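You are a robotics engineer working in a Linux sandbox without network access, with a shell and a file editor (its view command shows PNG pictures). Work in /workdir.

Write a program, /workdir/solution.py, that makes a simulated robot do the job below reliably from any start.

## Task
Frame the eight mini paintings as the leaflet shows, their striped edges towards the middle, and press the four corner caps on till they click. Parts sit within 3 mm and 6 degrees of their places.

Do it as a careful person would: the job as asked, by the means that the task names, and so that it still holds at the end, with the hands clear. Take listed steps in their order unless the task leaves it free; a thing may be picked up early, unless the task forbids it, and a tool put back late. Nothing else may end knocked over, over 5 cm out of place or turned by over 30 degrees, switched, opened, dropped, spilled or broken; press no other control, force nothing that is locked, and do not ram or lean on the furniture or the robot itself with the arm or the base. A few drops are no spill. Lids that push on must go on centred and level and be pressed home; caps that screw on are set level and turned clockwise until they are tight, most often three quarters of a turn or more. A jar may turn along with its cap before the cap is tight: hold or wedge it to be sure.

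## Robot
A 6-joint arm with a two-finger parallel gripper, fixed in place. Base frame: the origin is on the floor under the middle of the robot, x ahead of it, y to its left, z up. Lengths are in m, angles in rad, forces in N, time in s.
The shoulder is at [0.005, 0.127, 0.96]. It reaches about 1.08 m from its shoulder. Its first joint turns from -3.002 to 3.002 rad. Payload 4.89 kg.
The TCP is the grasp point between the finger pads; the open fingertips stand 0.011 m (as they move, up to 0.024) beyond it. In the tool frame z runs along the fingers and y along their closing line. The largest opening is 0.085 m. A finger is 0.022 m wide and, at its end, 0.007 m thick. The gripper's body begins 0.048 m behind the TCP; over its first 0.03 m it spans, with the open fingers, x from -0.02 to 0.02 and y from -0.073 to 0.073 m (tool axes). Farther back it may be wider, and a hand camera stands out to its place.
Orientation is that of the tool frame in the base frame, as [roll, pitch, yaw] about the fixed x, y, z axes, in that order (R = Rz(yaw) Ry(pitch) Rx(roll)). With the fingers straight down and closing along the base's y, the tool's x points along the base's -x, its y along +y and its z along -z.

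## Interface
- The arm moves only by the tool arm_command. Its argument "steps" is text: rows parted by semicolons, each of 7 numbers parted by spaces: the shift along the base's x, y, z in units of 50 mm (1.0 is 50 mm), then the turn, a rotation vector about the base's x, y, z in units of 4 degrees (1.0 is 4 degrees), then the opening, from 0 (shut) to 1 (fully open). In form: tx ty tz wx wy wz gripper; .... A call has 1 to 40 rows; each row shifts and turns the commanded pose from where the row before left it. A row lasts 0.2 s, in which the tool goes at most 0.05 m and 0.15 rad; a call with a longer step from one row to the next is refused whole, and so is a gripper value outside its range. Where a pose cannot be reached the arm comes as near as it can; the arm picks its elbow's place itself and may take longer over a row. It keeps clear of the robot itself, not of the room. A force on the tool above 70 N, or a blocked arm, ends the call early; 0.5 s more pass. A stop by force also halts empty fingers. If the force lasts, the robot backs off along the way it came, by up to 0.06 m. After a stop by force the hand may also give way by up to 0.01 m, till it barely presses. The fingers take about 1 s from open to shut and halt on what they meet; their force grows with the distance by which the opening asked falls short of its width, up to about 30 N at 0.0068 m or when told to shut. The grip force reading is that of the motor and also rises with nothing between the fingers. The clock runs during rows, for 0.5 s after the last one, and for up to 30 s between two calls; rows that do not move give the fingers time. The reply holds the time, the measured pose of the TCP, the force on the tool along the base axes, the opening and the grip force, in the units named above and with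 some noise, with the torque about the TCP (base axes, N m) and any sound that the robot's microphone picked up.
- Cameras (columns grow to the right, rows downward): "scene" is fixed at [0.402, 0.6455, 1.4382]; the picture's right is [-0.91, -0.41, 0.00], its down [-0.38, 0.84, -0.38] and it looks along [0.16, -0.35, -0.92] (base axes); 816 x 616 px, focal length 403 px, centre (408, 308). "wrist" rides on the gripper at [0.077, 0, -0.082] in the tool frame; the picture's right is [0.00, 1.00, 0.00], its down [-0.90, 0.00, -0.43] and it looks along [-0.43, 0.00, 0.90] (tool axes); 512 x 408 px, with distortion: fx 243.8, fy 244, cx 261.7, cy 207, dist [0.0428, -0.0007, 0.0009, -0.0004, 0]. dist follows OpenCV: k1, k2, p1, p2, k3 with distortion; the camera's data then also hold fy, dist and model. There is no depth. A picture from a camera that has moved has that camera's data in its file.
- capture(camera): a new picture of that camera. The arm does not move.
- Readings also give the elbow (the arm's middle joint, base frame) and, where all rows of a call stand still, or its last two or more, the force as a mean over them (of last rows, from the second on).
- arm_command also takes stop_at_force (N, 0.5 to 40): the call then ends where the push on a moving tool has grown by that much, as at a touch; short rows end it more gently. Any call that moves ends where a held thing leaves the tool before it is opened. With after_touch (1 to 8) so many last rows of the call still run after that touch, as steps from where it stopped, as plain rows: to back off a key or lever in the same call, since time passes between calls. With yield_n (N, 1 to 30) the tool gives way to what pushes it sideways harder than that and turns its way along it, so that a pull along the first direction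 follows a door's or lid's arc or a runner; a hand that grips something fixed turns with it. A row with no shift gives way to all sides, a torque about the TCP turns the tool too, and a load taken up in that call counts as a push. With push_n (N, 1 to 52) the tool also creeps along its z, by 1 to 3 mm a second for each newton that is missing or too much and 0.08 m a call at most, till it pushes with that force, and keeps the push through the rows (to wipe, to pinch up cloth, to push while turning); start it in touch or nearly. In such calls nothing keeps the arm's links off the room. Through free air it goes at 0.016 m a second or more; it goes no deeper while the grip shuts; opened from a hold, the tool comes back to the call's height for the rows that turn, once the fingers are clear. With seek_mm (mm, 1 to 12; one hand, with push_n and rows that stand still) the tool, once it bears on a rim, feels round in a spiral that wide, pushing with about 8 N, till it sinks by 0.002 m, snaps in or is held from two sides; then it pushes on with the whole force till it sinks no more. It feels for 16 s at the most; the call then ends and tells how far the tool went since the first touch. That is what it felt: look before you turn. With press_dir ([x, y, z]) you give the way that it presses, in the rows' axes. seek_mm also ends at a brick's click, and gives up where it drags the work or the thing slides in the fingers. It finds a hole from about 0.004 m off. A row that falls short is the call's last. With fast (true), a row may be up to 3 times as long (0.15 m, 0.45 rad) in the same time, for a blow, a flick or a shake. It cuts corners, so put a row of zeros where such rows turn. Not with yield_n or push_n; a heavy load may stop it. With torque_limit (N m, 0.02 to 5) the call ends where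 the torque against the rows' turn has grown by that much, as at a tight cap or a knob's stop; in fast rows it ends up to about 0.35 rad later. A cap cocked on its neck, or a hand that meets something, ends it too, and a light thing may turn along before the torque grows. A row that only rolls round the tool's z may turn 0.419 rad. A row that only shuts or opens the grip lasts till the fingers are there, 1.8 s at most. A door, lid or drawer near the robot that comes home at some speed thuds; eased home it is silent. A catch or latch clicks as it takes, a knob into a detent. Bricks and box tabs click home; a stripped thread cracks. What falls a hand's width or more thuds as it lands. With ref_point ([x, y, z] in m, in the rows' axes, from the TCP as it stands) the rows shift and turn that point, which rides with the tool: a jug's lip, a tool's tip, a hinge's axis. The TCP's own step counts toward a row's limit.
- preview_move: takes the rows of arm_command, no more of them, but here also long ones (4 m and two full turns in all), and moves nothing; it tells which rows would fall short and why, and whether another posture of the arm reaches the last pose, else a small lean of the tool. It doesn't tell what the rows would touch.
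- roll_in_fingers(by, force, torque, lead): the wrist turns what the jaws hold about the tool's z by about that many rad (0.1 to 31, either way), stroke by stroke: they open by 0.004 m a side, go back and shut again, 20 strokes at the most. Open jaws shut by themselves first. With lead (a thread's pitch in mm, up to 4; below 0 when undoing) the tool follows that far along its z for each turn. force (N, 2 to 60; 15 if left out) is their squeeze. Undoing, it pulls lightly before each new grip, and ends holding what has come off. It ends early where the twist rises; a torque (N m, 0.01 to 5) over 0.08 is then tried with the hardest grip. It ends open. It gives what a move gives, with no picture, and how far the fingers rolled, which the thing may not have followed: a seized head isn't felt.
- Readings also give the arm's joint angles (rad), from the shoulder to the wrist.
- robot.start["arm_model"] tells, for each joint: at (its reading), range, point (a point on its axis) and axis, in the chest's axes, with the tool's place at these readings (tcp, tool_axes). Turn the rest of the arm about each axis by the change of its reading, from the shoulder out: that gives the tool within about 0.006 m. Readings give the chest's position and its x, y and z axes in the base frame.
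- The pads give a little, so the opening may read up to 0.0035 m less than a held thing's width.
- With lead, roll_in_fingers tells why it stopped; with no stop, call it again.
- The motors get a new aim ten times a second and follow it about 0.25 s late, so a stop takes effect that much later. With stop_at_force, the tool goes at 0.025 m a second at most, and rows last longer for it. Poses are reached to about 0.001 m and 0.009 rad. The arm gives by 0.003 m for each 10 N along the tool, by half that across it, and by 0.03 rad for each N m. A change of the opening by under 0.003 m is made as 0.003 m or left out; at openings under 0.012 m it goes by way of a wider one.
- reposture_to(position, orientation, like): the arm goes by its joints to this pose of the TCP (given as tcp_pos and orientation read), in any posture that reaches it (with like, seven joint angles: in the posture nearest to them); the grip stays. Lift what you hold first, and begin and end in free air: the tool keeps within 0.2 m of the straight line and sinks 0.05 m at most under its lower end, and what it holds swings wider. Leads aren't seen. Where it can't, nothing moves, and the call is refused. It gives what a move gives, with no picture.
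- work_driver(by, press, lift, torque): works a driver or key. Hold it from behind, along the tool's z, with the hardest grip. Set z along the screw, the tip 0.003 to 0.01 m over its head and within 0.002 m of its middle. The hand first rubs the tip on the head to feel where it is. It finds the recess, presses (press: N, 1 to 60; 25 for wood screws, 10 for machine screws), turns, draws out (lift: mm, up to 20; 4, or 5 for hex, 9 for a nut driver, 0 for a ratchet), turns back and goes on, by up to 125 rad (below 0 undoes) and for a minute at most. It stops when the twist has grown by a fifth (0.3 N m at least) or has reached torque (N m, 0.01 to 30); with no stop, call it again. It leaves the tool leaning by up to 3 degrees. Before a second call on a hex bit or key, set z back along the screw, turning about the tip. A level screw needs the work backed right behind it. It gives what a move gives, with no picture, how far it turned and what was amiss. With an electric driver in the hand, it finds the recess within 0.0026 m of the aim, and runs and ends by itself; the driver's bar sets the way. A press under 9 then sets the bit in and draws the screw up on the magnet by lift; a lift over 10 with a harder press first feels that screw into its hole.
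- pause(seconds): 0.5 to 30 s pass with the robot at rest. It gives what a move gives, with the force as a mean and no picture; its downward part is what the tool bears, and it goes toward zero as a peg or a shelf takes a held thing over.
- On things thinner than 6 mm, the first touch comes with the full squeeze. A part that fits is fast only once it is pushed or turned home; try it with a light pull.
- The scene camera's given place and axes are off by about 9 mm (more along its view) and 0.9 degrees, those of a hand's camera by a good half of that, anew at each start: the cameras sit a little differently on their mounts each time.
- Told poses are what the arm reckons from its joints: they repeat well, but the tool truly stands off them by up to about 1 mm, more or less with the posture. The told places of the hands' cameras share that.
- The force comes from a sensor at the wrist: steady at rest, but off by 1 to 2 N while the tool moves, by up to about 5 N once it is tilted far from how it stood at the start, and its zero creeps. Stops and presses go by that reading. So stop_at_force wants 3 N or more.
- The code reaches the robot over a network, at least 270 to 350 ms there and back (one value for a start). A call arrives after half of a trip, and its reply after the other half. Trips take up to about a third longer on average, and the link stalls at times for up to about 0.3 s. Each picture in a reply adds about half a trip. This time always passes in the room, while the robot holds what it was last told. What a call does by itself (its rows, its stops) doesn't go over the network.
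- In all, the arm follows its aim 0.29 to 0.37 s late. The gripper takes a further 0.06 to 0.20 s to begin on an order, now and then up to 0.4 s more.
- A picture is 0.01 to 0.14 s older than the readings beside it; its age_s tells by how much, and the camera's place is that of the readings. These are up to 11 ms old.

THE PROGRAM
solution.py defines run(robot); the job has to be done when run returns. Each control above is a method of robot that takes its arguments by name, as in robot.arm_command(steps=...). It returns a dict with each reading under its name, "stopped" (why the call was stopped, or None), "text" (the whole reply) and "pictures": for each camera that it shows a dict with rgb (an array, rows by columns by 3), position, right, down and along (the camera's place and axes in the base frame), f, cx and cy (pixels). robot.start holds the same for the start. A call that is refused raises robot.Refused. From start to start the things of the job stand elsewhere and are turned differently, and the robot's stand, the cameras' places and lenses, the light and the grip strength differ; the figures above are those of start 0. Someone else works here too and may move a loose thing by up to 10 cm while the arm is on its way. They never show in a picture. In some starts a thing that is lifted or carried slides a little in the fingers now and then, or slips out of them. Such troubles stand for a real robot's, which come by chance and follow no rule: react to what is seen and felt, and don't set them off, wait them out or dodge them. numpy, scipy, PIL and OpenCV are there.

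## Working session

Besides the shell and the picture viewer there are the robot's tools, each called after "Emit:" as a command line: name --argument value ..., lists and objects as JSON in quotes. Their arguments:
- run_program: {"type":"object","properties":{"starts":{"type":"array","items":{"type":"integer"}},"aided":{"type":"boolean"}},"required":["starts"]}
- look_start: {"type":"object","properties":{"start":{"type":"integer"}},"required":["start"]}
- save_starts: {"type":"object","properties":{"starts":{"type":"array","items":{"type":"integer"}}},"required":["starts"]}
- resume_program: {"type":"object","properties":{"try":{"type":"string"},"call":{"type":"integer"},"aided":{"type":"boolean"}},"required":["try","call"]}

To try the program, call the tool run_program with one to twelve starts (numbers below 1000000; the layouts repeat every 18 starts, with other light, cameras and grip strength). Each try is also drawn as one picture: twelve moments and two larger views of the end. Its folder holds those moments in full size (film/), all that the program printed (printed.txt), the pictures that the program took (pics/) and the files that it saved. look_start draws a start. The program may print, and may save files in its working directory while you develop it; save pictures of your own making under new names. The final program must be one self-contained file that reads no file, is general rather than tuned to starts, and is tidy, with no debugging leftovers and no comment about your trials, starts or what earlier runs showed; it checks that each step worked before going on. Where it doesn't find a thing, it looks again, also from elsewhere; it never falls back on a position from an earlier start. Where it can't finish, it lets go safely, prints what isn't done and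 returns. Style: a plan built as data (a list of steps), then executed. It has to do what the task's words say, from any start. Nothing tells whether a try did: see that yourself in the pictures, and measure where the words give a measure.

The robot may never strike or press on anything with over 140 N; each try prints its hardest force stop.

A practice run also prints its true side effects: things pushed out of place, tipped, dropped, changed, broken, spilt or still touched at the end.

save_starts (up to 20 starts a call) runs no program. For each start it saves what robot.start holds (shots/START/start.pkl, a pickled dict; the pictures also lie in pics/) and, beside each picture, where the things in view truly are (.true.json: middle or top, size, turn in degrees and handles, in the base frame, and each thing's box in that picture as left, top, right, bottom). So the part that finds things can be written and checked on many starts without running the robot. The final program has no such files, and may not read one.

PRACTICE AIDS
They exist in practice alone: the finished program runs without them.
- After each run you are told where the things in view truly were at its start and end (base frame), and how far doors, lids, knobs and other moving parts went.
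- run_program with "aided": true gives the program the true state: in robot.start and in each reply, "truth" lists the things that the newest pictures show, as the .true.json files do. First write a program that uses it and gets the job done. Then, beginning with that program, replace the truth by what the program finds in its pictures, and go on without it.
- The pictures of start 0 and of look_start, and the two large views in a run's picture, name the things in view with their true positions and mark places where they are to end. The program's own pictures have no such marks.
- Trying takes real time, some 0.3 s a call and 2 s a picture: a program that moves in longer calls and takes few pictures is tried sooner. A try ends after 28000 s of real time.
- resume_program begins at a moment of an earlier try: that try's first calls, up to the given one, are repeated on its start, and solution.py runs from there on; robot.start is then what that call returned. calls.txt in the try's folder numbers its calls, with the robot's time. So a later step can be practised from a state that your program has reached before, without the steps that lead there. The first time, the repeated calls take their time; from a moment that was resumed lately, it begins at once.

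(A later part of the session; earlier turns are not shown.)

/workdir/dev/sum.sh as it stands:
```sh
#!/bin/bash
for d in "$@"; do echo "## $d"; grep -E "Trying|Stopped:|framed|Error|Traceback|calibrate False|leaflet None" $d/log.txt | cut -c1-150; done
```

Emit:
run_program --starts '[54,55,58,59,60,61,62,63]'

```text
start 54: the program ran to its end; ended at 1108 s after 535 calls; force stops 0; side effects: none; picture: runs/026_start54/film.png
truly, at the start (base frame, m): backing board middle [0.531, 0.354, 0.772], turned -91.0 degrees; mini painting middle [0.629, 0.084, 0.757], turned -23.0 degrees; mini painting middle [0.564, 0.688, 0.757], turned 89.0 degrees; mini painting middle [0.479, 0.577, 0.757], turned 134.0 degrees; mini painting middle [0.567, -0.005, 0.757], turned 4.0 degrees; mini painting middle [0.49, 0.066, 0.757], turned 177.0 degrees; mini painting middle [0.756, 0.718, 0.757], turned 146.0 degrees; mini painting middle [0.408, 0.111, 0.756], turned 116.0 degrees; mini painting middle [0.654, 0.773, 0.754], turned 4.0 degrees; long frame rail middle [0.668, 0.351, 0.759], turned -91.0 degrees; short frame rail middle [0.7, 0.626, 0.759], turned 168.0 degrees; long frame rail middle [0.72, 0.35, 0.759], turned -91.0 degrees; short frame rail middle [0.704, 0.055, 0.759], turned -91.0 degrees; corner cap middle [0.647, 0.562, 0.756], turned -51.0 degrees; corner cap middle [0.551, 0.611, 0.756], turned 141.0 degrees; corner cap middle [0.63, -0.051, 0.756], turned 137.0 degrees
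truly, at the end (base frame, m): backing board middle [0.531, 0.354, 0.772], turned -91.0 degrees; mini painting middle [0.566, 0.453, 0.775], turned -91.0 degrees; mini painting middle [0.565, 0.387, 0.775], turned -92.0 degrees; mini painting middle [0.564, 0.321, 0.775], turned -91.0 degrees; mini painting middle [0.562, 0.255, 0.775], turned -92.0 degrees; mini painting middle [0.5, 0.455, 0.775], turned -90.0 degrees; mini painting middle [0.5, 0.389, 0.775], turned -91.0 degrees; mini painting middle [0.498, 0.323, 0.775], turned -91.0 degrees; mini painting middle [0.496, 0.256, 0.775], turned -93.0 degrees; long frame rail middle [0.615, 0.352, 0.777], turned -91.0 degrees; short frame rail middle [0.535, 0.505, 0.777], turned 179.0 degrees; long frame rail middle [0.447, 0.356, 0.777], turned -91.0 degrees; short frame rail middle [0.528, 0.204, 0.777], turned -1.0 degrees; corner cap middle [0.619, 0.502, 0.795], turned -51.0 degrees; corner cap middle [0.451, 0.506, 0.795], turned 140.0 degrees; corner cap middle [0.444, 0.206, 0.795], turned 167.0 degrees

start 55: the program ran to its end; ended at 1118 s after 577 calls; force stops 0; side effects: none; picture: runs/026_start55/film.png
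truly, at the start (base frame, m): backing board middle [0.63, 0.165, 0.772], turned -90.0 degrees; mini painting middle [0.563, -0.067, 0.757], turned -76.0 degrees; mini painting middle [0.648, 0.566, 0.757], turned 145.0 degrees; mini painting middle [0.514, 0.38, 0.756], turned 42.0 degrees; mini painting middle [0.669, -0.248, 0.756], turned -66.0 degrees; mini painting middle [0.638, -0.066, 0.757], turned -178.0 degrees; mini painting middle [0.545, 0.532, 0.757], turned -105.0 degrees; mini painting middle [0.515, -0.217, 0.756], turned 31.0 degrees; mini painting middle [0.606, 0.421, 0.757], turned 67.0 degrees; long frame rail middle [0.767, 0.165, 0.759], turned -90.0 degrees; short frame rail middle [0.81, 0.46, 0.759], turned -90.0 degrees; long frame rail middle [0.819, 0.165, 0.759], turned -90.0 degrees; short frame rail middle [0.87, -0.238, 0.753], turned -123.0 degrees; corner cap middle [0.692, 0.449, 0.756], turned 123.0 degrees; corner cap middle [0.757, 0.418, 0.756], turned -90.0 degrees; corner cap middle [0.786, -0.026, 0.756], turned 49.0 degrees
truly, at the end (base frame, m): backing board middle [0.63, 0.165, 0.772], turned -90.0 degrees; mini painting middle [0.663, 0.265, 0.775], turned -91.0 degrees; mini painting middle [0.663, 0.198, 0.775], turned -90.0 degrees; mini painting middle [0.663, 0.132, 0.775], turned -91.0 degrees; mini painting middle [0.664, 0.067, 0.775], turned -90.0 degrees; mini painting middle [0.597, 0.264, 0.775], turned -90.0 degrees; mini painting middle [0.597, 0.198, 0.775], turned -91.0 degrees; mini painting middle [0.597, 0.132, 0.775], turned -91.0 degrees; mini painting middle [0.597, 0.066, 0.775], turned -90.0 degrees; long frame rail middle [0.714, 0.165, 0.777], turned -90.0 degrees; short frame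 rail middle [0.63, 0.315, 0.777], turned 180.0 degrees; long frame rail middle [0.546, 0.165, 0.777], turned -90.0 degrees; short frame rail middle [0.63, 0.016, 0.777], turned 0.0 degrees; corner cap middle [0.546, 0.315, 0.795], turned 107.0 degrees; corner cap middle [0.714, 0.315, 0.795], turned -90.0 degrees; corner cap middle [0.714, 0.015, 0.795], turned 50.0 degrees

start 58: the program ran to its end; ended at 1060 s after 541 calls; force stops 0; side effects: none; picture: runs/026_start58/film.png
truly, at the start (base frame, m): backing board middle [0.582, 0.208, 0.772], turned -89.0 degrees; mini painting middle [0.709, -0.169, 0.757], turned 79.0 degrees; mini painting middle [0.575, 0.507, 0.757], turned -30.0 degrees; mini painting middle [0.605, 0.623, 0.756], turned -10.0 degrees; mini painting middle [0.622, -0.15, 0.757], turned -64.0 degrees; mini painting middle [0.543, -0.042, 0.757], turned 65.0 degrees; mini painting middle [0.686, 0.605, 0.757], turned -173.0 degrees; mini painting middle [0.691, 0.007, 0.757], turned 9.0 degrees; mini painting middle [0.461, 0.519, 0.755], turned 50.0 degrees; long frame rail middle [0.719, 0.21, 0.759], turned -89.0 degrees; short frame rail middle [0.766, 0.598, 0.759], turned -97.0 degrees; long frame rail middle [0.771, 0.21, 0.759], turned -89.0 degrees; short frame rail middle [0.799, -0.109, 0.759], turned 98.0 degrees; corner cap middle [0.792, 0.474, 0.756], turned 12.0 degrees; corner cap middle [0.752, 0.45, 0.756], turned 48.0 degrees; corner cap middle [0.476, -0.082, 0.756], turned 76.0 degrees
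truly, at the end (base frame, m): backing board middle [0.582, 0.208, 0.772], turned -90.0 degrees; mini painting middle [0.615, 0.308, 0.775], turned -90.0 degrees; mini painting middle [0.616, 0.242, 0.775], turned -90.0 degrees; mini painting middle [0.616, 0.175, 0.775], turned -89.0 degrees; mini painting middle [0.617, 0.109, 0.775], turned -89.0 degrees; mini painting middle [0.549, 0.306, 0.775], turned -90.0 degrees; mini painting middle [0.549, 0.241, 0.775], turned -90.0 degrees; mini painting middle [0.55, 0.175, 0.775], turned -90.0 degrees; mini painting middle [0.55, 0.109, 0.775], turned -90.0 degrees; long frame rail middle [0.666, 0.209, 0.777], turned -90.0 degrees; short frame rail middle [0.581, 0.358, 0.777], turned -180.0 degrees; long frame rail middle [0.498, 0.207, 0.777], turned 91.0 degrees; short frame rail middle [0.583, 0.058, 0.777], turned -180.0 degrees; corner cap middle [0.497, 0.357, 0.795], turned 13.0 degrees; corner cap middle [0.665, 0.359, 0.795], turned 33.0 degrees; corner cap middle [0.668, 0.059, 0.795], turned 91.0 degrees

start 59: the program ran to its end; ended at 1124 s after 568 calls; force stops 0; side effects: none; picture: runs/026_start59/film.png
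truly, at the start (base frame, m): backing board middle [0.48, 0.165, 0.772], turned -90.0 degrees; mini painting middle [0.443, -0.254, 0.755], turned -44.0 degrees; mini painting middle [0.579, 0.471, 0.757], turned 177.0 degrees; mini painting middle [0.38, 0.414, 0.757], turned 26.0 degrees; mini painting middle [0.393, -0.07, 0.757], turned -105.0 degrees; mini painting middle [0.532, -0.211, 0.757], turned 77.0 degrees; mini painting middle [0.594, 0.539, 0.757], turned -85.0 degrees; mini painting middle [0.379, -0.163, 0.757], turned 180.0 degrees; mini painting middle [0.48, 0.425, 0.757], turned -144.0 degrees; long frame rail middle [0.617, 0.165, 0.759], turned -90.0 degrees; short frame rail middle [0.66, 0.46, 0.759], turned -90.0 degrees; long frame rail middle [0.671, 0.144, 0.759], turned -90.0 degrees; short frame rail middle [0.677, -0.17, 0.759], turned 75.0 degrees; corner cap middle [0.539, 0.605, 0.747], turned 87.0 degrees; corner cap middle [0.356, 0.522, 0.747], turned -17.0 degrees; corner cap middle [0.608, -0.242, 0.756], turned 129.0 degrees
truly, at the end (base frame, m): backing board middle [0.48, 0.165, 0.772], turned -90.0 degrees; mini painting middle [0.513, 0.265, 0.775], turned -90.0 degrees; mini painting middle [0.514, 0.199, 0.775], turned -90.0 degrees; mini painting middle [0.513, 0.132, 0.775], turned -90.0 degrees; mini painting middle [0.514, 0.067, 0.775], turned -90.0 degrees; mini painting middle [0.448, 0.265, 0.775], turned -90.0 degrees; mini painting middle [0.447, 0.199, 0.775], turned -90.0 degrees; mini painting middle [0.448, 0.132, 0.775], turned -90.0 degrees; mini painting middle [0.448, 0.066, 0.775], turned -90.0 degrees; long frame rail middle [0.565, 0.165, 0.777], turned -90.0 degrees; short frame rail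 middle [0.481, 0.316, 0.777], turned 180.0 degrees; long frame rail middle [0.397, 0.165, 0.777], turned -90.0 degrees; short frame rail middle [0.481, 0.015, 0.777], turned 180.0 degrees; corner cap middle [0.565, 0.315, 0.795], turned 157.0 degrees; corner cap middle [0.397, 0.315, 0.795], turned 13.0 degrees; corner cap middle [0.396, 0.015, 0.795], turned 144.0 degrees

start 60: the program ran to its end; ended at 1116 s after 555 calls; force stops 0; side effects: none; picture: runs/026_start60/film.png
truly, at the start (base frame, m): backing board middle [0.464, 0.348, 0.772], turned -80.0 degrees; mini painting middle [0.421, 0.131, 0.757], turned 0.0 degrees; mini painting middle [0.513, 0.692, 0.757], turned 104.0 degrees; mini painting middle [0.429, 0.66, 0.757], turned 23.0 degrees; mini painting middle [0.469, -0.046, 0.754], turned 20.0 degrees; mini painting middle [0.662, 0.09, 0.757], turned -70.0 degrees; mini painting middle [0.591, 0.64, 0.757], turned 22.0 degrees; mini painting middle [0.512, 0.084, 0.757], turned -117.0 degrees; mini painting middle [0.427, 0.757, 0.757], turned 122.0 degrees; long frame rail middle [0.616, 0.378, 0.759], turned -90.0 degrees; short frame rail middle [0.656, 0.673, 0.759], turned -90.0 degrees; long frame rail middle [0.668, 0.378, 0.759], turned -90.0 degrees; short frame rail middle [0.634, -0.025, 0.759], turned 13.0 degrees; corner cap middle [0.744, 0.51, 0.748], turned -75.0 degrees; corner cap middle [0.552, 0.774, 0.756], turned 29.0 degrees; corner cap middle [0.475, 0.012, 0.756], turned -162.0 degrees
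truly, at the end (base frame, m): backing board middle [0.465, 0.349, 0.772], turned -80.0 degrees; mini painting middle [0.479, 0.451, 0.775], turned -79.0 degrees; mini painting middle [0.492, 0.387, 0.775], turned -79.0 degrees; mini painting middle [0.502, 0.323, 0.775], turned -80.0 degrees; mini painting middle [0.516, 0.258, 0.775], turned -80.0 degrees; mini painting middle [0.414, 0.441, 0.775], turned -80.0 degrees; mini painting middle [0.426, 0.375, 0.775], turned -80.0 degrees; mini painting middle [0.438, 0.31, 0.775], turned -79.0 degrees; mini painting middle [0.45, 0.246, 0.775], turned -79.0 degrees; long frame rail middle [0.547, 0.363, 0.777], turned -79.0 degrees; short frame rail middle [0.438, 0.497, 0.777], turned -170.0 degrees; long frame rail middle [0.382, 0.333, 0.777], turned -80.0 degrees; short frame rail middle [0.492, 0.201, 0.777], turned 10.0 degrees; corner cap middle [0.52, 0.511, 0.795], turned 61.0 degrees; corner cap middle [0.355, 0.481, 0.795], turned 25.0 degrees; corner cap middle [0.409, 0.186, 0.795], turned -138.0 degrees

start 61: the program ran to its end; ended at 1052 s after 532 calls; force stops 0; side effects: none; picture: runs/026_start61/film.png
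truly, at the start (base frame, m): backing board middle [0.515, 0.264, 0.772], turned -89.0 degrees; mini painting middle [0.418, -0.021, 0.757], turned -91.0 degrees; mini painting middle [0.585, 0.678, 0.756], turned -121.0 degrees; mini painting middle [0.564, 0.588, 0.757], turned -138.0 degrees; mini painting middle [0.575, -0.157, 0.754], turned 89.0 degrees; mini painting middle [0.713, 0.023, 0.757], turned 28.0 degrees; mini painting middle [0.426, 0.627, 0.757], turned 58.0 degrees; mini painting middle [0.426, -0.15, 0.755], turned -175.0 degrees; mini painting middle [0.57, 0.481, 0.757], turned 57.0 degrees; long frame rail middle [0.652, 0.266, 0.759], turned -89.0 degrees; short frame rail middle [0.691, 0.562, 0.759], turned -89.0 degrees; long frame rail middle [0.704, 0.267, 0.759], turned -89.0 degrees; short frame rail middle [0.49, -0.074, 0.759], turned 93.0 degrees; corner cap middle [0.648, 0.629, 0.756], turned -138.0 degrees; corner cap middle [0.423, 0.452, 0.756], turned 136.0 degrees; corner cap middle [0.636, -0.027, 0.756], turned -101.0 degrees
truly, at the end (base frame, m): backing board middle [0.515, 0.264, 0.772], turned -89.0 degrees; mini painting middle [0.548, 0.364, 0.775], turned -89.0 degrees; mini painting middle [0.548, 0.297, 0.775], turned -89.0 degrees; mini painting middle [0.549, 0.231, 0.775], turned -90.0 degrees; mini painting middle [0.55, 0.166, 0.775], turned -89.0 degrees; mini painting middle [0.482, 0.363, 0.775], turned -89.0 degrees; mini painting middle [0.482, 0.297, 0.775], turned -91.0 degrees; mini painting middle [0.483, 0.231, 0.775], turned -89.0 degrees; mini painting middle [0.483, 0.165, 0.775], turned -89.0 degrees; long frame rail middle [0.599, 0.265, 0.777], turned -89.0 degrees; short frame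 rail middle [0.513, 0.415, 0.777], turned -179.0 degrees; long frame rail middle [0.432, 0.263, 0.777], turned 91.0 degrees; short frame rail middle [0.518, 0.114, 0.777], turned -179.0 degrees; corner cap middle [0.429, 0.413, 0.795], turned -153.0 degrees; corner cap middle [0.597, 0.415, 0.795], turned 91.0 degrees; corner cap middle [0.601, 0.115, 0.795], turned -83.0 degrees

start 62: the program ran to its end; ended at 1067 s after 531 calls; force stops 0; side effects: none; picture: runs/026_start62/film.png
truly, at the start (base frame, m): backing board middle [0.582, 0.306, 0.772], turned -90.0 degrees; mini painting middle [0.503, -0.106, 0.757], turned -75.0 degrees; mini painting middle [0.634, 0.625, 0.757], turned -167.0 degrees; mini painting middle [0.558, 0.556, 0.757], turned -19.0 degrees; mini painting middle [0.701, 0.084, 0.757], turned 174.0 degrees; mini painting middle [0.597, 0.091, 0.757], turned -174.0 degrees; mini painting middle [0.464, 0.632, 0.755], turned 59.0 degrees; mini painting middle [0.457, -0.022, 0.754], turned 174.0 degrees; mini painting middle [0.538, 0.723, 0.756], turned -130.0 degrees; long frame rail middle [0.719, 0.305, 0.759], turned -90.0 degrees; short frame rail middle [0.764, 0.599, 0.759], turned -90.0 degrees; long frame rail middle [0.771, 0.304, 0.759], turned -90.0 degrees; short frame rail middle [0.681, -0.099, 0.759], turned -90.0 degrees; corner cap middle [0.695, 0.675, 0.756], turned 176.0 degrees; corner cap middle [0.667, 0.538, 0.756], turned -124.0 degrees; corner cap middle [0.562, -0.101, 0.756], turned 88.0 degrees
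truly, at the end (base frame, m): backing board middle [0.582, 0.306, 0.772], turned -90.0 degrees; mini painting middle [0.615, 0.404, 0.775], turned -90.0 degrees; mini painting middle [0.615, 0.338, 0.775], turned -90.0 degrees; mini painting middle [0.616, 0.273, 0.775], turned -90.0 degrees; mini painting middle [0.615, 0.207, 0.775], turned -90.0 degrees; mini painting middle [0.549, 0.405, 0.775], turned -90.0 degrees; mini painting middle [0.549, 0.339, 0.775], turned -91.0 degrees; mini painting middle [0.55, 0.274, 0.775], turned -90.0 degrees; mini painting middle [0.549, 0.207, 0.775], turned -90.0 degrees; long frame rail middle [0.666, 0.305, 0.777], turned -90.0 degrees; short frame rail middle [0.583, 0.456, 0.777], turned 0.0 degrees; long frame rail middle [0.498, 0.306, 0.777], turned -90.0 degrees; short frame rail middle [0.581, 0.156, 0.777], turned 0.0 degrees; corner cap middle [0.499, 0.456, 0.795], turned 160.0 degrees; corner cap middle [0.667, 0.455, 0.795], turned -139.0 degrees; corner cap middle [0.497, 0.156, 0.795], turned 117.0 degrees

start 63: the program ran to its end; ended at 1569 s after 763 calls; force stops 0; side effects: none; picture: runs/026_start63/film.png
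truly, at the start (base frame, m): backing board middle [0.687, 0.322, 0.772], turned -90.0 degrees; mini painting middle [0.609, 0.106, 0.757], turned 32.0 degrees; mini painting middle [0.713, 0.602, 0.757], turned -159.0 degrees; mini painting middle [0.628, 0.567, 0.757], turned -90.0 degrees; mini painting middle [0.809, -0.078, 0.757], turned 72.0 degrees; mini painting middle [0.761, 0.115, 0.757], turned -90.0 degrees; mini painting middle [0.575, 0.66, 0.756], turned -164.0 degrees; mini painting middle [0.67, -0.092, 0.756], turned -78.0 degrees; mini painting middle [0.897, 0.625, 0.757], turned -172.0 degrees; long frame rail middle [0.813, 0.215, 0.759], turned 89.0 degrees; short frame rail middle [0.713, 0.729, 0.759], turned 10.0 degrees; long frame rail middle [0.876, 0.321, 0.759], turned -90.0 degrees; short frame rail middle [0.885, 0.054, 0.759], turned 92.0 degrees; corner cap middle [0.568, 0.564, 0.748], turned -62.0 degrees; corner cap middle [0.655, 0.681, 0.756], turned -98.0 degrees; corner cap middle [0.755, 0.031, 0.756], turned 57.0 degrees
truly, at the end (base frame, m): backing board middle [0.687, 0.323, 0.772], turned -91.0 degrees; mini painting middle [0.722, 0.422, 0.775], turned -92.0 degrees; mini painting middle [0.721, 0.355, 0.775], turned -91.0 degrees; mini painting middle [0.72, 0.289, 0.775], turned -91.0 degrees; mini painting middle [0.719, 0.224, 0.775], turned -91.0 degrees; mini painting middle [0.656, 0.423, 0.775], turned -91.0 degrees; mini painting middle [0.654, 0.357, 0.775], turned -91.0 degrees; mini painting middle [0.654, 0.291, 0.775], turned -91.0 degrees; mini painting middle [0.653, 0.224, 0.775], turned -91.0 degrees; long frame rail middle [0.604, 0.324, 0.777], turned 89.0 degrees; short frame rail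 middle [0.689, 0.473, 0.777], turned -1.0 degrees; long frame rail middle [0.771, 0.322, 0.777], turned -91.0 degrees; short frame rail middle [0.686, 0.173, 0.777], turned 179.0 degrees; corner cap middle [0.773, 0.472, 0.795], turned -55.0 degrees; corner cap middle [0.605, 0.474, 0.795], turned -114.0 degrees; corner cap middle [0.602, 0.174, 0.795], turned 70.0 degrees
```

```bash
cd /workdir && cat dev/build.sh && dev/sum.sh runs/026* 2>&1 | cut -c1-220 | head -120
```

```text
#!/bin/bash
cd /workdir; cat src/*.py "$@" > solution.py; python3 -m py_compile solution.py
python3 dev/names.py
## runs/026_start54
[142 304s] Trying the purple painting again: it is no longer where it was.
[533 1102s] The paintings are framed and all four caps have clicked.
## runs/026_start55
[575 1113s] The paintings are framed and all four caps have clicked.
## runs/026_start58
[284 575s] Trying the near rail again: it is no longer where it was.
[539 1055s] The paintings are framed and all four caps have clicked.
## runs/026_start59
[146 293s] Trying the purple painting again: it is no longer where it was.
[566 1119s] The paintings are framed and all four caps have clicked.
## runs/026_start60
[285 590s] Trying the near rail again: it is no longer where it was.
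[553 1111s] The paintings are framed and all four caps have clicked.
## runs/026_start61
[291 590s] Trying the near rail again: the fingers did not close squarely on it.
[530 1047s] The paintings are framed and all four caps have clicked.
## runs/026_start62
[529 1062s] The paintings are framed and all four caps have clicked.
## runs/026_start63
[147 306s] Trying the purple painting again: the fingers did not close squarely on it.
[340 707s] Trying the left rail again: it slipped out of the fingers.
[465 981s] Trying the right rail again: the fingers met something above it.
[483 1018s] Trying the right rail again: the fingers met something above it.
[568 1186s] Trying the far left cap again: the fingers met something above it.
[578 1208s] Trying the far left cap again: the fingers met something above it.
[761 1564s] The paintings are framed and all four caps have clicked.
```

```bash
cd /workdir && wc -l src/*.py && cat src/80_plan.py src/70_job.py
```

```text
   88 src/10_geometry.py
   84 src/20_hand.py
  266 src/30_view.py
   61 src/35_map.py
  280 src/45_parts.py
  156 src/47_board.py
   87 src/50_arm.py
  111 src/55_ground.py
  143 src/60_grasps.py
  402 src/70_job.py
   37 src/80_plan.py
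 1715 total


# ---------------------------------------------------------------- the plan

ROWS, SIDES = {"far": PEG_X, "near": -PEG_X}, {"left": PEG_Y, "right": -PEG_Y}
PAINTING_SEATS = [Seat(f"{colour} painting", Painting(colour), level((x, y, BOARD_TOP + 0.008), 0 if x > 0 else 180))
                  for colour, (x, y, _) in zip(PAINTS, PAD_PLACES)]
RAIL_SEATS = [Seat(f"{row} rail", LONG_RAIL, level((x, 0, BOARD_TOP + 0.01), 90)) for row, x in ROWS.items()] + \
             [Seat(f"{side} rail", SHORT_RAIL, level((0, y, BOARD_TOP + 0.01), 0)) for side, y in SIDES.items()]
CAP_SEATS = [Seat(f"{row} {side} cap", CAP, level((x, y, RAIL_TOP + 0.0075), 0))
             for row, x in ROWS.items() for side, y in SIDES.items()]


def build_plan():
    """The job as a list of steps: what is to be done, the method that does it and its arguments."""
    plan = [("find the backing board", Framer.find_board, ()),
            ("find the leaflet", Framer.find_leaflet, ())]
    for parts, seats in (("paintings", PAINTING_SEATS), ("rails", RAIL_SEATS), ("caps", CAP_SEATS)):
        plan.append((f"look for the {parts}", Framer.survey, ()))
        for seat in seats:
            plan.append((f"fit the {seat.name}", Framer.fit_part, (seat,)))
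            if seat.kind is CAP:
                plan.append((f"press the {seat.name} till it clicks", Framer.press_cap, (seat,)))
    return plan + [("check that the paintings still sit", Framer.check_parts, (PAINTING_SEATS,))]


def run(robot):
    framer, plan = Framer(robot), build_plan()
    for done, (_, action, arguments) in enumerate(plan):
        try:
            action(framer, *arguments)
        except (Trouble, Missing) as reason:
            print(f"Stopped: {reason}. Not done: {'; '.join(words for words, _, _ in plan[done:])}.")
            break
    else:
        print("The paintings are framed and all four caps have clicked.")
    framer.stand_clear()


# ---------------------------------------------------------------- looking and getting about

CRUISE = 0.062          # the hand and its load travel at least this far above the mat
BOARD_GAZES = (Gaze(0.20, 15), Gaze(0.20, 15, bank=28), Gaze(0.17, yaw=90), Gaze(0.16, 10, yaw=155),
               Gaze(0.20, 15, bank=-28), Gaze(0.17, yaw=-90), Gaze(0.16, 10, yaw=-20))
SEARCH_GAZES = Gaze(0.20, 4), Gaze(0.27, 12), Gaze(0.33, 8, 15), Gaze(0.33, 16, -15)


class Workplace:
    """The arm together with what it knows of the table."""

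    def __init__(self, robot):
        self.robot, self.arm = robot, Arm(robot)
        self.board, self.around = None, Surroundings()
        self.overview, self.taken, self.surveys = [], [], 0

    def work_area(self, views, height=0.0):
        return Map(views, self.around.middle + (0.08, 0, height), (0.32, 0.64))

    def ground(self, views, without):
        return Ground(self.work_area(views), self.board, self.around, without)

    def lift_needed(self, tool):
        """How far a tool pose has to rise to be clear of everything; a part is carried no higher than need be."""
        arm, mat = self.arm, self.around.middle[2]
        body = body_probes(tool)
        ends = apply(tool, np.vstack([finger_probes(arm.width), apply(arm.in_hand, arm.held.probes()) if arm.held
                                      else finger_probes(arm.opening)]))
        clearance = np.maximum(self.board.skyline(ends) + 0.018, arm.held.carry) if arm.held else CRUISE
        return max(0.0, *((np.maximum(mat + height, self.around.height(points, 0.02)) - points[:, 2]).max()
                          for points, height in ((body, CRUISE), (ends, clearance))))

    def travel(self, goal):
        """Goes up and across to the goal, or to the lowest clear pose above it."""
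        start, stride = self.arm.tool, 0.024 if self.arm.held is CAP else 0.036
        count = int(norm((goal - start)[:3, 3]) / stride + abs(roll_of(goal) - roll_of(start)) / 15) + 1
        way = [between(start, goal, k / count) for k in range(count + 1)]
        lifts = np.array([self.lift_needed(tool) for tool in way])
        lifts[1:-1] = np.max([lifts[:-2], lifts[1:-1], lifts[2:]], 0)
        way = [between(tool, shift(z=lift) @ tool, 1) for tool, lift in zip(way, lifts)]
        if self.arm.move(*way[:1] * (2 if lifts[0] else 0), *way[1:], rests=1):
            raise Trouble(f"the arm was stopped on its way: {self.arm.stopped}")

    def look_at(self, target, gazes, yaw=0.0):
        """A picture for each of the gazes that the arm can take."""
        if not self.arm.held:
            self.arm.opening = WIDEST
        views = []
        for gaze in gazes:
            for tool in self.arm.viewpoints(target, gaze, yaw):
                if self.around.admit(body_probes(tool)) and not self.lift_needed(tool):
                    self.travel(tool)
                    views.append(self.arm.look())
                    break
        return views

    def rough_boards(self):
        """Rough poses of the board: from the fixed camera, then from the hand high over the table."""
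        yield spot_board(View(self.robot.capture(camera="scene")["pictures"]["scene"], Eye()), MAT_HEIGHT)
        for x, y in product((0.5, 0.7), (0.25, 0.5, 0.0, -0.25)):
            self.travel(shift(x, y, 1.08) @ DOWN)
            yield spot_board(self.arm.look(), MAT_HEIGHT)

    def find_board(self):
        """Finds the board and calibrates the wrist camera on it; the work lies round where it is first seen."""
        first = None
        for rough in self.rough_boards():
            if rough is None:
                continue
            if first is None or norm(rough[:3, 3] - first) > 0.15:
                first = self.around.middle = rough[:3, 3].copy()
            self.travel(shift(*rough[:2, 3], 1.05) @ DOWN)
            closer = spot_board(self.arm.look(), MAT_HEIGHT)
            if closer is None:
                continue
            board = Board(closer)
            views = self.look_at(closer[:3, 3] + BOARD_TOP * UP, BOARD_GAZES)
            if len(views) > 4 and board.calibrate(views):
                board.balance_colours(views)
                self.board, self.around.middle[2] = board, board.at[2, 3]
                return
        raise Missing("the backing board was not found")

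    def find_leaflet(self):
        for aside in (0.0, 0.12, -0.12):
            views = []
            for y in (aside - 0.025, aside + 0.025):
                self.travel(shift(*self.board.at[:3, 3] + (0.02, y, 0.27)) @ turn("y", -55) @ DOWN)
                views.append(self.arm.look())
            self.around.leaflet = spot_leaflet(*views, self.board.at)
            if self.around.leaflet:
                return

    def follow_board(self, views):
        """Updates the board's pose; looks for the board anew where the pictures do not bear it out."""
        board, load = self.board, self.arm.load
        fits = [board.fitted(views, board.at, load())] if views else [Fit(board.at, 0)]
        for gaze in SEARCH_GAZES:
            if best_fit(fits).share > 0.8:
                break
            for view in self.look_at(board.at[:3, 3], [gaze]):
                rough = spot_board(view, board.at[2, 3])
                guesses = [board.at] + ([] if rough is None else one_pad_off(rough))
                fits += [board.fitted([view], guess, load(), reaches)
                         for guess in guesses for reaches in ((3, 2, 2), (8, 5, 3, 2, 2))]
        if best_fit(fits).share < 0.6:
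            raise Trouble("the backing board is no longer to be seen")
        board.at = best_fit(fits).at

    def survey(self):
        """Takes pictures of the whole work area, each time from other places."""
        rows = ((-0.04, 0.16), (0.0, 0.2), (-0.08, 0.12))[self.surveys % 3]
        columns = np.linspace(-1, 1, 5) * (0.42, 0.46, 0.34)[self.surveys % 3]
        places = [(rows[1], y, 0) for y in columns] + [(rows[0], y, 0) for y in columns[::-1]]
        self.overview = [view for place in places
                         for view in self.look_at(self.around.middle + place, [Gaze(0.33, 14)])]
        self.taken, self.surveys = [], self.surveys + 1
        self.follow_board(self.overview)

    def on_table(self, at):
        return self.around.height(at[:3, 3], 0) < self.board.at[2, 3] + 0.02

    def spots(self, kind, views, make_map, gone, near):
        """Likely places of a part: on the mat, then on top of other things, then from each picture by itself."""
        for group, height in [(views, h) for h in (0.01, 0.028, 0.044)] + [([view], 0.01) for view in views]:
            lookalikes = self.board.parts(None if kind is CAP and height < BOARD_TOP else kind.colours)
            found = filter(self.on_table, kind.spot(make_map(group, height), lookalikes + gone))
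            yield from found if near is None else sorted(found, key=lambda spot: norm((spot - near)[:2, 3]))

    def examine(self, kind, rough, lenience=0.0):
        """Takes close-ups of a place and gives the pose of the part there or nearby, and the pictures."""
        for _ in range(3):
            middle = np.array([*rough[:2, 3], self.board.at[2, 3]])
            views = self.look_at(middle + 0.01 * UP, kind.gazes, kind.facing(rough))
            if len(views) < 2:
                break
            if self.board.lies_under(middle, 0.01):
                self.follow_board(views)
            half, elsewhere, tries = [kind.size[0] / 2 + 0.13] * 2, [], 0
            spots = self.spots(kind, views, lambda group, height: Map(group, middle + height * UP, half), [], rough)
            for spot in spots:
                if norm((spot[:3, 3] - middle)[:2]) > 0.03:
                    elsewhere.append(spot)
                elif tries < 3:
                    found, tries = kind.measure(views, kind.levelled(views, spot), rough), tries + 1
                    if found.share > kind.convincing - lenience and not self.board.holds(kind, found.at):
                        return found.at, views
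            if not elsewhere:
                break
            rough = elsewhere[0]
        return None

    def locate(self, kind, last_seen, goal):
        """Finds a loose part: where it was last seen, then by the overview, then by new overviews."""
        found = last_seen is not None and self.examine(kind, last_seen)
        near = None if isinstance(kind, Painting) else goal
        for fresh, lenience in ((False, 0), (True, 0), (True, 0.07), (True, 0.15)):
            if found:
                break
            if fresh:
                self.survey()
            tried = []
            for spot in self.spots(kind, self.overview, self.work_area, self.taken, near):
                if all(norm(spot[:2, 3] - place) > 0.025 for place in tried):
                    found = self.examine(kind, spot, lenience)
                    tried.append(spot[:2, 3])
                if found or len(tried) == (6 if fresh else 2):
                    break
        if not found:
            raise Missing(f"no loose {kind.name} was found")
        return found


# ---------------------------------------------------------------- handling the parts

ATTEMPTS = 14
FEELING = [(radius * MM, bearing) for radius in (1.8, 3.2) for bearing in (0, 60, -60, -120, 180, 120)]
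PRESS_FORCES = 18, 28, 38, 48, 52


class Framer(Workplace):
    """Picks parts up, puts them in their seats and checks the result."""

    def __init__(self, robot):
        super().__init__(robot)
        self.clicked = set()

    def pick(self, kind, at, grasp):
        arm, tool = self.arm, grasp.tool
        arm.opening = grasp.opening
        self.travel(tool @ shift(z=-STAND_OFF))
        arm.move(tool @ shift(z=-STAND_OFF), rests=1)
        seen = kind.fitted([arm.look()], at, [0.0003] * 3 + [0.003] * 3, (4, 2))
        if seen.share < 0.4 or norm((seen.at - at)[:3, 3]) > 0.004:
            raise Trouble("it is no longer where it was")
        if arm.move(tool, stride=0.004, stop_at_force=6) and norm((arm.tool - tool)[:3, 3]) > 0.003:
            self.around.bumps.append(tool)
            raise Trouble("the fingers met something above it")
        arm.grip(0)
        self.taken += kind.placed(at)
        if abs(arm.width - grasp.width) > 0.003:
            self.around.bumps.append(tool)
            arm.grip(grasp.opening)
            raise Trouble("the fingers did not close squarely on it")
        arm.held, arm.in_hand = kind, inv(tool) @ grasp.frame @ grasp.part
        arm.in_hand[(0, 2), 3] = (inv(arm.tool) @ at)[(0, 2), 3]

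    def check_load(self, view):
        """Measures how the part lies in the fingers; it can only slide and swing between the pads."""
        arm = self.arm
        closing = abs(arm.in_hand[1, :3]) > 0.7
        spread = [*np.where(closing, 0.0002, 0.002), *np.where(closing, 0.02, 0.002)]
        slides = product((-0.005, 0, 0.005), (0, 0.004), (-10, 0, 10))
        if arm.held is CAP:
            spread, slides = [0, 0, 0.002, 0, 0, 0], [(0, 0.004, 0), (0, 0.008, 0)]
        seen = arm.held.fitted([view], arm.held_at, spread, (5, 3, 2, 2))
        if seen.share < 0.7:
            guesses = [arm.tool @ shift(x, 0, z) @ turn("y", swing) @ arm.in_hand for x, z, swing in slides]
            seen = best_fit([arm.held.fitted([view], guess, spread, (7, 4, 3, 2)) for guess in guesses], seen, 0.08)
        if seen.share > 0.4:
            arm.in_hand = inv(arm.tool) @ seen.at

    def let_go(self):
        """Opens the fingers a little and draws them back; a tilted hand goes sideways, to tip its part over."""
        arm = self.arm
        arm.held, arm.opening = None, min(arm.width + RELEASE, WIDEST)
        arm.run([], rests=4)
        arm.move(arm.tool @ shift(0, -0.012 * arm.tool[2, 1], -0.015), stride=0.005)
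        self.travel(arm.tool @ shift(z=-0.01))

    def set_down(self, goal):
        arm = self.arm
        tool = goal @ inv(arm.in_hand)
        self.travel(tool)
        if not arm.move(shift(z=0.008) @ tool, stride=0.005, stop_at_force=6):
            arm.sink(tool[2, 3] - 0.0005, stride=0.001, force=4)
        self.let_go()

    def off_seat(self, seat):
        """How far the held part's corners are beside and above their places, and its pose when seated."""
        kind, at = seat.kind, self.arm.held_at
        goal = min((self.board.pose_of(seat) @ turn("z", twist) for twist in kind.turns), key=lambda g: norm(g - at))
        misses = apply(at - goal, np.zeros((1, 3)) if kind is CAP else kind.probes())
        return norm(misses[:, :2], axis=1).max(), misses[:, 2].max(), goal

    def line_up(self, seat, twisted):
        """Brings the held part exactly over its pose on the board."""
        arm, board = self.arm, self.board

        def aim():
            return board.at @ twisted @ inv(arm.in_hand)

        for place in board.approach(seat, arm.held_at[:3, 3]):
            self.travel(tool_at(place + (aim() - board.at @ twisted)[:3, 3], aim()[:3, 2], roll_of(aim())))
        view = arm.look()
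        self.check_load(view)
        self.follow_board([view])
        if norm((arm.tool - aim())[:2, 3]) > 0.008:
            self.travel(aim())
            self.check_load(arm.look())
        arm.settle(shift(z=seat.kind.entry + 0.006) @ aim())

    def feed_in(self, seat):
        """Lowers the held part and tells whether it went in.

        Where it catches, the hand pushes lightly and gives way; where that does not help, it feels round.
        """
        arm = self.arm
        tool = self.off_seat(seat)[2] @ inv(arm.in_hand)
        outward = heading((self.board.pose_of(seat) - self.board.at)[:3, 3])
        asides = [turn("z", outward + bearing)[:2, 0] * radius for radius, bearing in FEELING]
        if arm.sink(release_pose(tool, arm.width, self.board.at[2, 3])[2, 3], stride=0.0016, force=4.5):
            self.check_load(arm.look())
        before = np.inf
        while self.off_seat(seat)[1] > seat.kind.guided:
            if arm.tool[2, 3] > before - 0.6 * MM:
                if not asides:
                    return False
                arm.move(shift(*asides.pop(0), (arm.tool - tool)[2, 3]) @ tool, stride=0.0006, push_n=4)
            before = arm.tool[2, 3]
            arm.run([], rests=3, push_n=6, yield_n=1)
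        return True

    def insert(self, seat, goal):
        """Puts the held part in. One that is part way down its pegs is never pulled up, as it would jam."""
        arm, twisted, clicks = self.arm, inv(self.board.at) @ goal, self.arm.clicks

        def engaged():
            beside, above, _ = self.off_seat(seat)
            return beside < 0.005 and above < seat.kind.entry - 0.004

        for _ in range(3):
            if not engaged():
                self.line_up(seat, twisted)
            if self.feed_in(seat) or engaged():
                if arm.clicks > clicks:
                    self.clicked.add(seat)
                self.let_go()
                return
            arm.move(shift(z=0.01) @ arm.tool, stride=0.003)
        raise Trouble("it does not go into its seat")

    def looks_seated(self, seat, views):
        kind, at = seat.kind, self.board.pose_of(seat)
        seen = kind.fitted(views, at, LOOSE, (4, 3, 2, 2))
        miss = as_step(inv(at) @ seen.at)
        worst = max(norm(miss[:3]), norm(miss[4:]) * (kind.size[0] / 2 - 0.01))
        return seen.share > 0.5 and worst < 0.0025 and kind.right_way(views, seen.at)

    def sits(self, seat):
        """Takes close-ups of a seat and notes whether its part lies in it."""
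        kind, at = seat.kind, self.board.pose_of(seat)
        if seat not in self.board.filled:
            self.board.filled.append(seat)
        for gazes in (kind.gazes[::2], kind.gazes[1:]):
            views = self.look_at(self.board.pose_of(seat)[:3, 3], gazes, kind.facing(at))
            self.follow_board(views)
            if views and self.looks_seated(seat, views):
                return True
        self.board.filled.remove(seat)
        return False

    def fit_part(self, seat, last_seen=None):
        """Brings a loose part into a seat, if need be by way of the mat."""
        def way_home():
            return (self.board.pose_of(seat) - last_seen)[:3, 3]

        kind, parked = seat.kind, False
        for _ in range(ATTEMPTS):
            try:
                if last_seen is not None and norm(way_home()[:2]) < 0.01 and self.sits(seat):
                    return
                last_seen, views = self.locate(kind, last_seen, self.board.pose_of(seat))
                if norm(way_home()) < 0.0025 and self.looks_seated(seat, views):
                    self.board.filled.append(seat)
                    return
                itself = kind.placed(last_seen)
                move = choose_move(kind, last_seen, self.board.pose_of(seat), self.ground(views, itself),
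                                   self.ground(self.overview, self.taken + itself), parked)
                self.pick(kind, last_seen, move.grasp)
                if move.final:
                    self.insert(seat, move.goal)
                    last_seen = self.board.pose_of(seat)
                else:
                    self.set_down(move.goal)
                    last_seen = move.goal
                parked = not move.final
            except Trouble as trouble:
                print(f"Trying the {seat.name} again: {trouble}.")
                last_seen = self.empty_hand(last_seen) if trouble.lost_at is None else trouble.lost_at
        raise Trouble(f"the {seat.name} could not be fitted")

    def empty_hand(self, taken_from):
        """Puts a held part back, or else down where it is, and tells where it went."""
        for place in (taken_from, None):
            try:
                if self.arm.held:
                    here = self.arm.held_at
                    taken_from = shift(z=self.board.at[2, 3] - here[2, 3]) @ here if place is None else place
                    self.set_down(taken_from)
            except Trouble as trouble:
                taken_from = taken_from if trouble.lost_at is None else trouble.lost_at
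        return taken_from

    def press_cap(self, seat):
        """Presses on a cap with the shut fingertips, harder and harder till it clicks."""
        arm = self.arm
        for _ in range(3):
            if seat in self.clicked:
                return
            top = self.board.pose_of(seat)[:3, 3] + UP * (CAP.size[2] / 2 + tip_depth(0))
            arm.opening = 0.0
            self.travel(tool_at(top + 0.012 * UP, -UP, 0))
            arm.grip(0)
            clicks = arm.clicks
            if arm.sink(top[2] - 0.003, stride=0.002, force=4) and arm.tool[2, 3] < top[2] + 0.005:
                for force in PRESS_FORCES:
                    if arm.clicks == clicks:
                        arm.run([], rests=5, push_n=force)
            arm.move(shift(z=0.03) @ arm.tool, stride=0.006)
            if arm.clicks > clicks:
                self.clicked.add(seat)
            else:
                self.fit_part(seat, self.board.pose_of(seat))
        if seat not in self.clicked:
            raise Trouble(f"the {seat.name} does not click")

    def check_parts(self, seats):
        """Looks over parts that were fitted earlier and puts back any that has left its seat."""
        views = self.look_at(self.board.at[:3, 3], (Gaze(0.24, 8, -14), Gaze(0.24, 14, 14)))
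        self.follow_board(views)
        for seat in seats:
            if not (views and self.looks_seated(seat, views)):
                self.fit_part(seat, self.board.pose_of(seat))

    def stand_clear(self):
        self.empty_hand(None)
        with suppress(Trouble):
            self.travel(tool_at(self.arm.tool[:3, 3] * [0.9, 0.9, 0] + 1.02 * UP, -UP, 0))
            self.arm.grip(WIDEST)
```

```bash
cd /workdir && dev/build.sh && wc -l solution.py && head -40 solution.py && grep -n "print(\|open(\|truth\|imwrite\|pickle" solution.py; cp solution.py tmp/final_v1.py
```

```text
1715 solution.py
"""Frames eight mini paintings: paintings on the pads, rails on the pegs, caps pressed on.

Poses are 4 x 4 matrices in the base frame. Lengths are in metres, angles in degrees.
"""
from contextlib import suppress
from dataclasses import dataclass, field
from functools import cached_property
from itertools import product

import cv2
import numpy as np
from numpy.linalg import inv, norm
from scipy.spatial.transform import Rotation

MM = 0.001
UP = np.array([0.0, 0.0, 1.0])


class Trouble(Exception):
    """A step did not work out; the message says why, and a lost part was last at the given pose."""

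    def __init__(self, message, lost_at=None):
        super().__init__(message)
        self.lost_at = lost_at


class Missing(Exception):
    """A thing was not found, even after looking again from elsewhere."""


# ---------------------------------------------------------------- geometry

def pose(axes=np.eye(3), place=(0, 0, 0)):
    matrix = np.eye(4)
    matrix[:3, :3], matrix[:3, 3] = axes, place
    return matrix


def shift(x=0.0, y=0.0, z=0.0):
    return pose(place=(x, y, z))
1627:                print(f"Trying the {seat.name} again: {trouble}.")
1711:            print(f"Stopped: {reason}. Not done: {'; '.join(words for words, _, _ in plan[done:])}.")
1714:        print("The paintings are framed and all four caps have clicked.")
```

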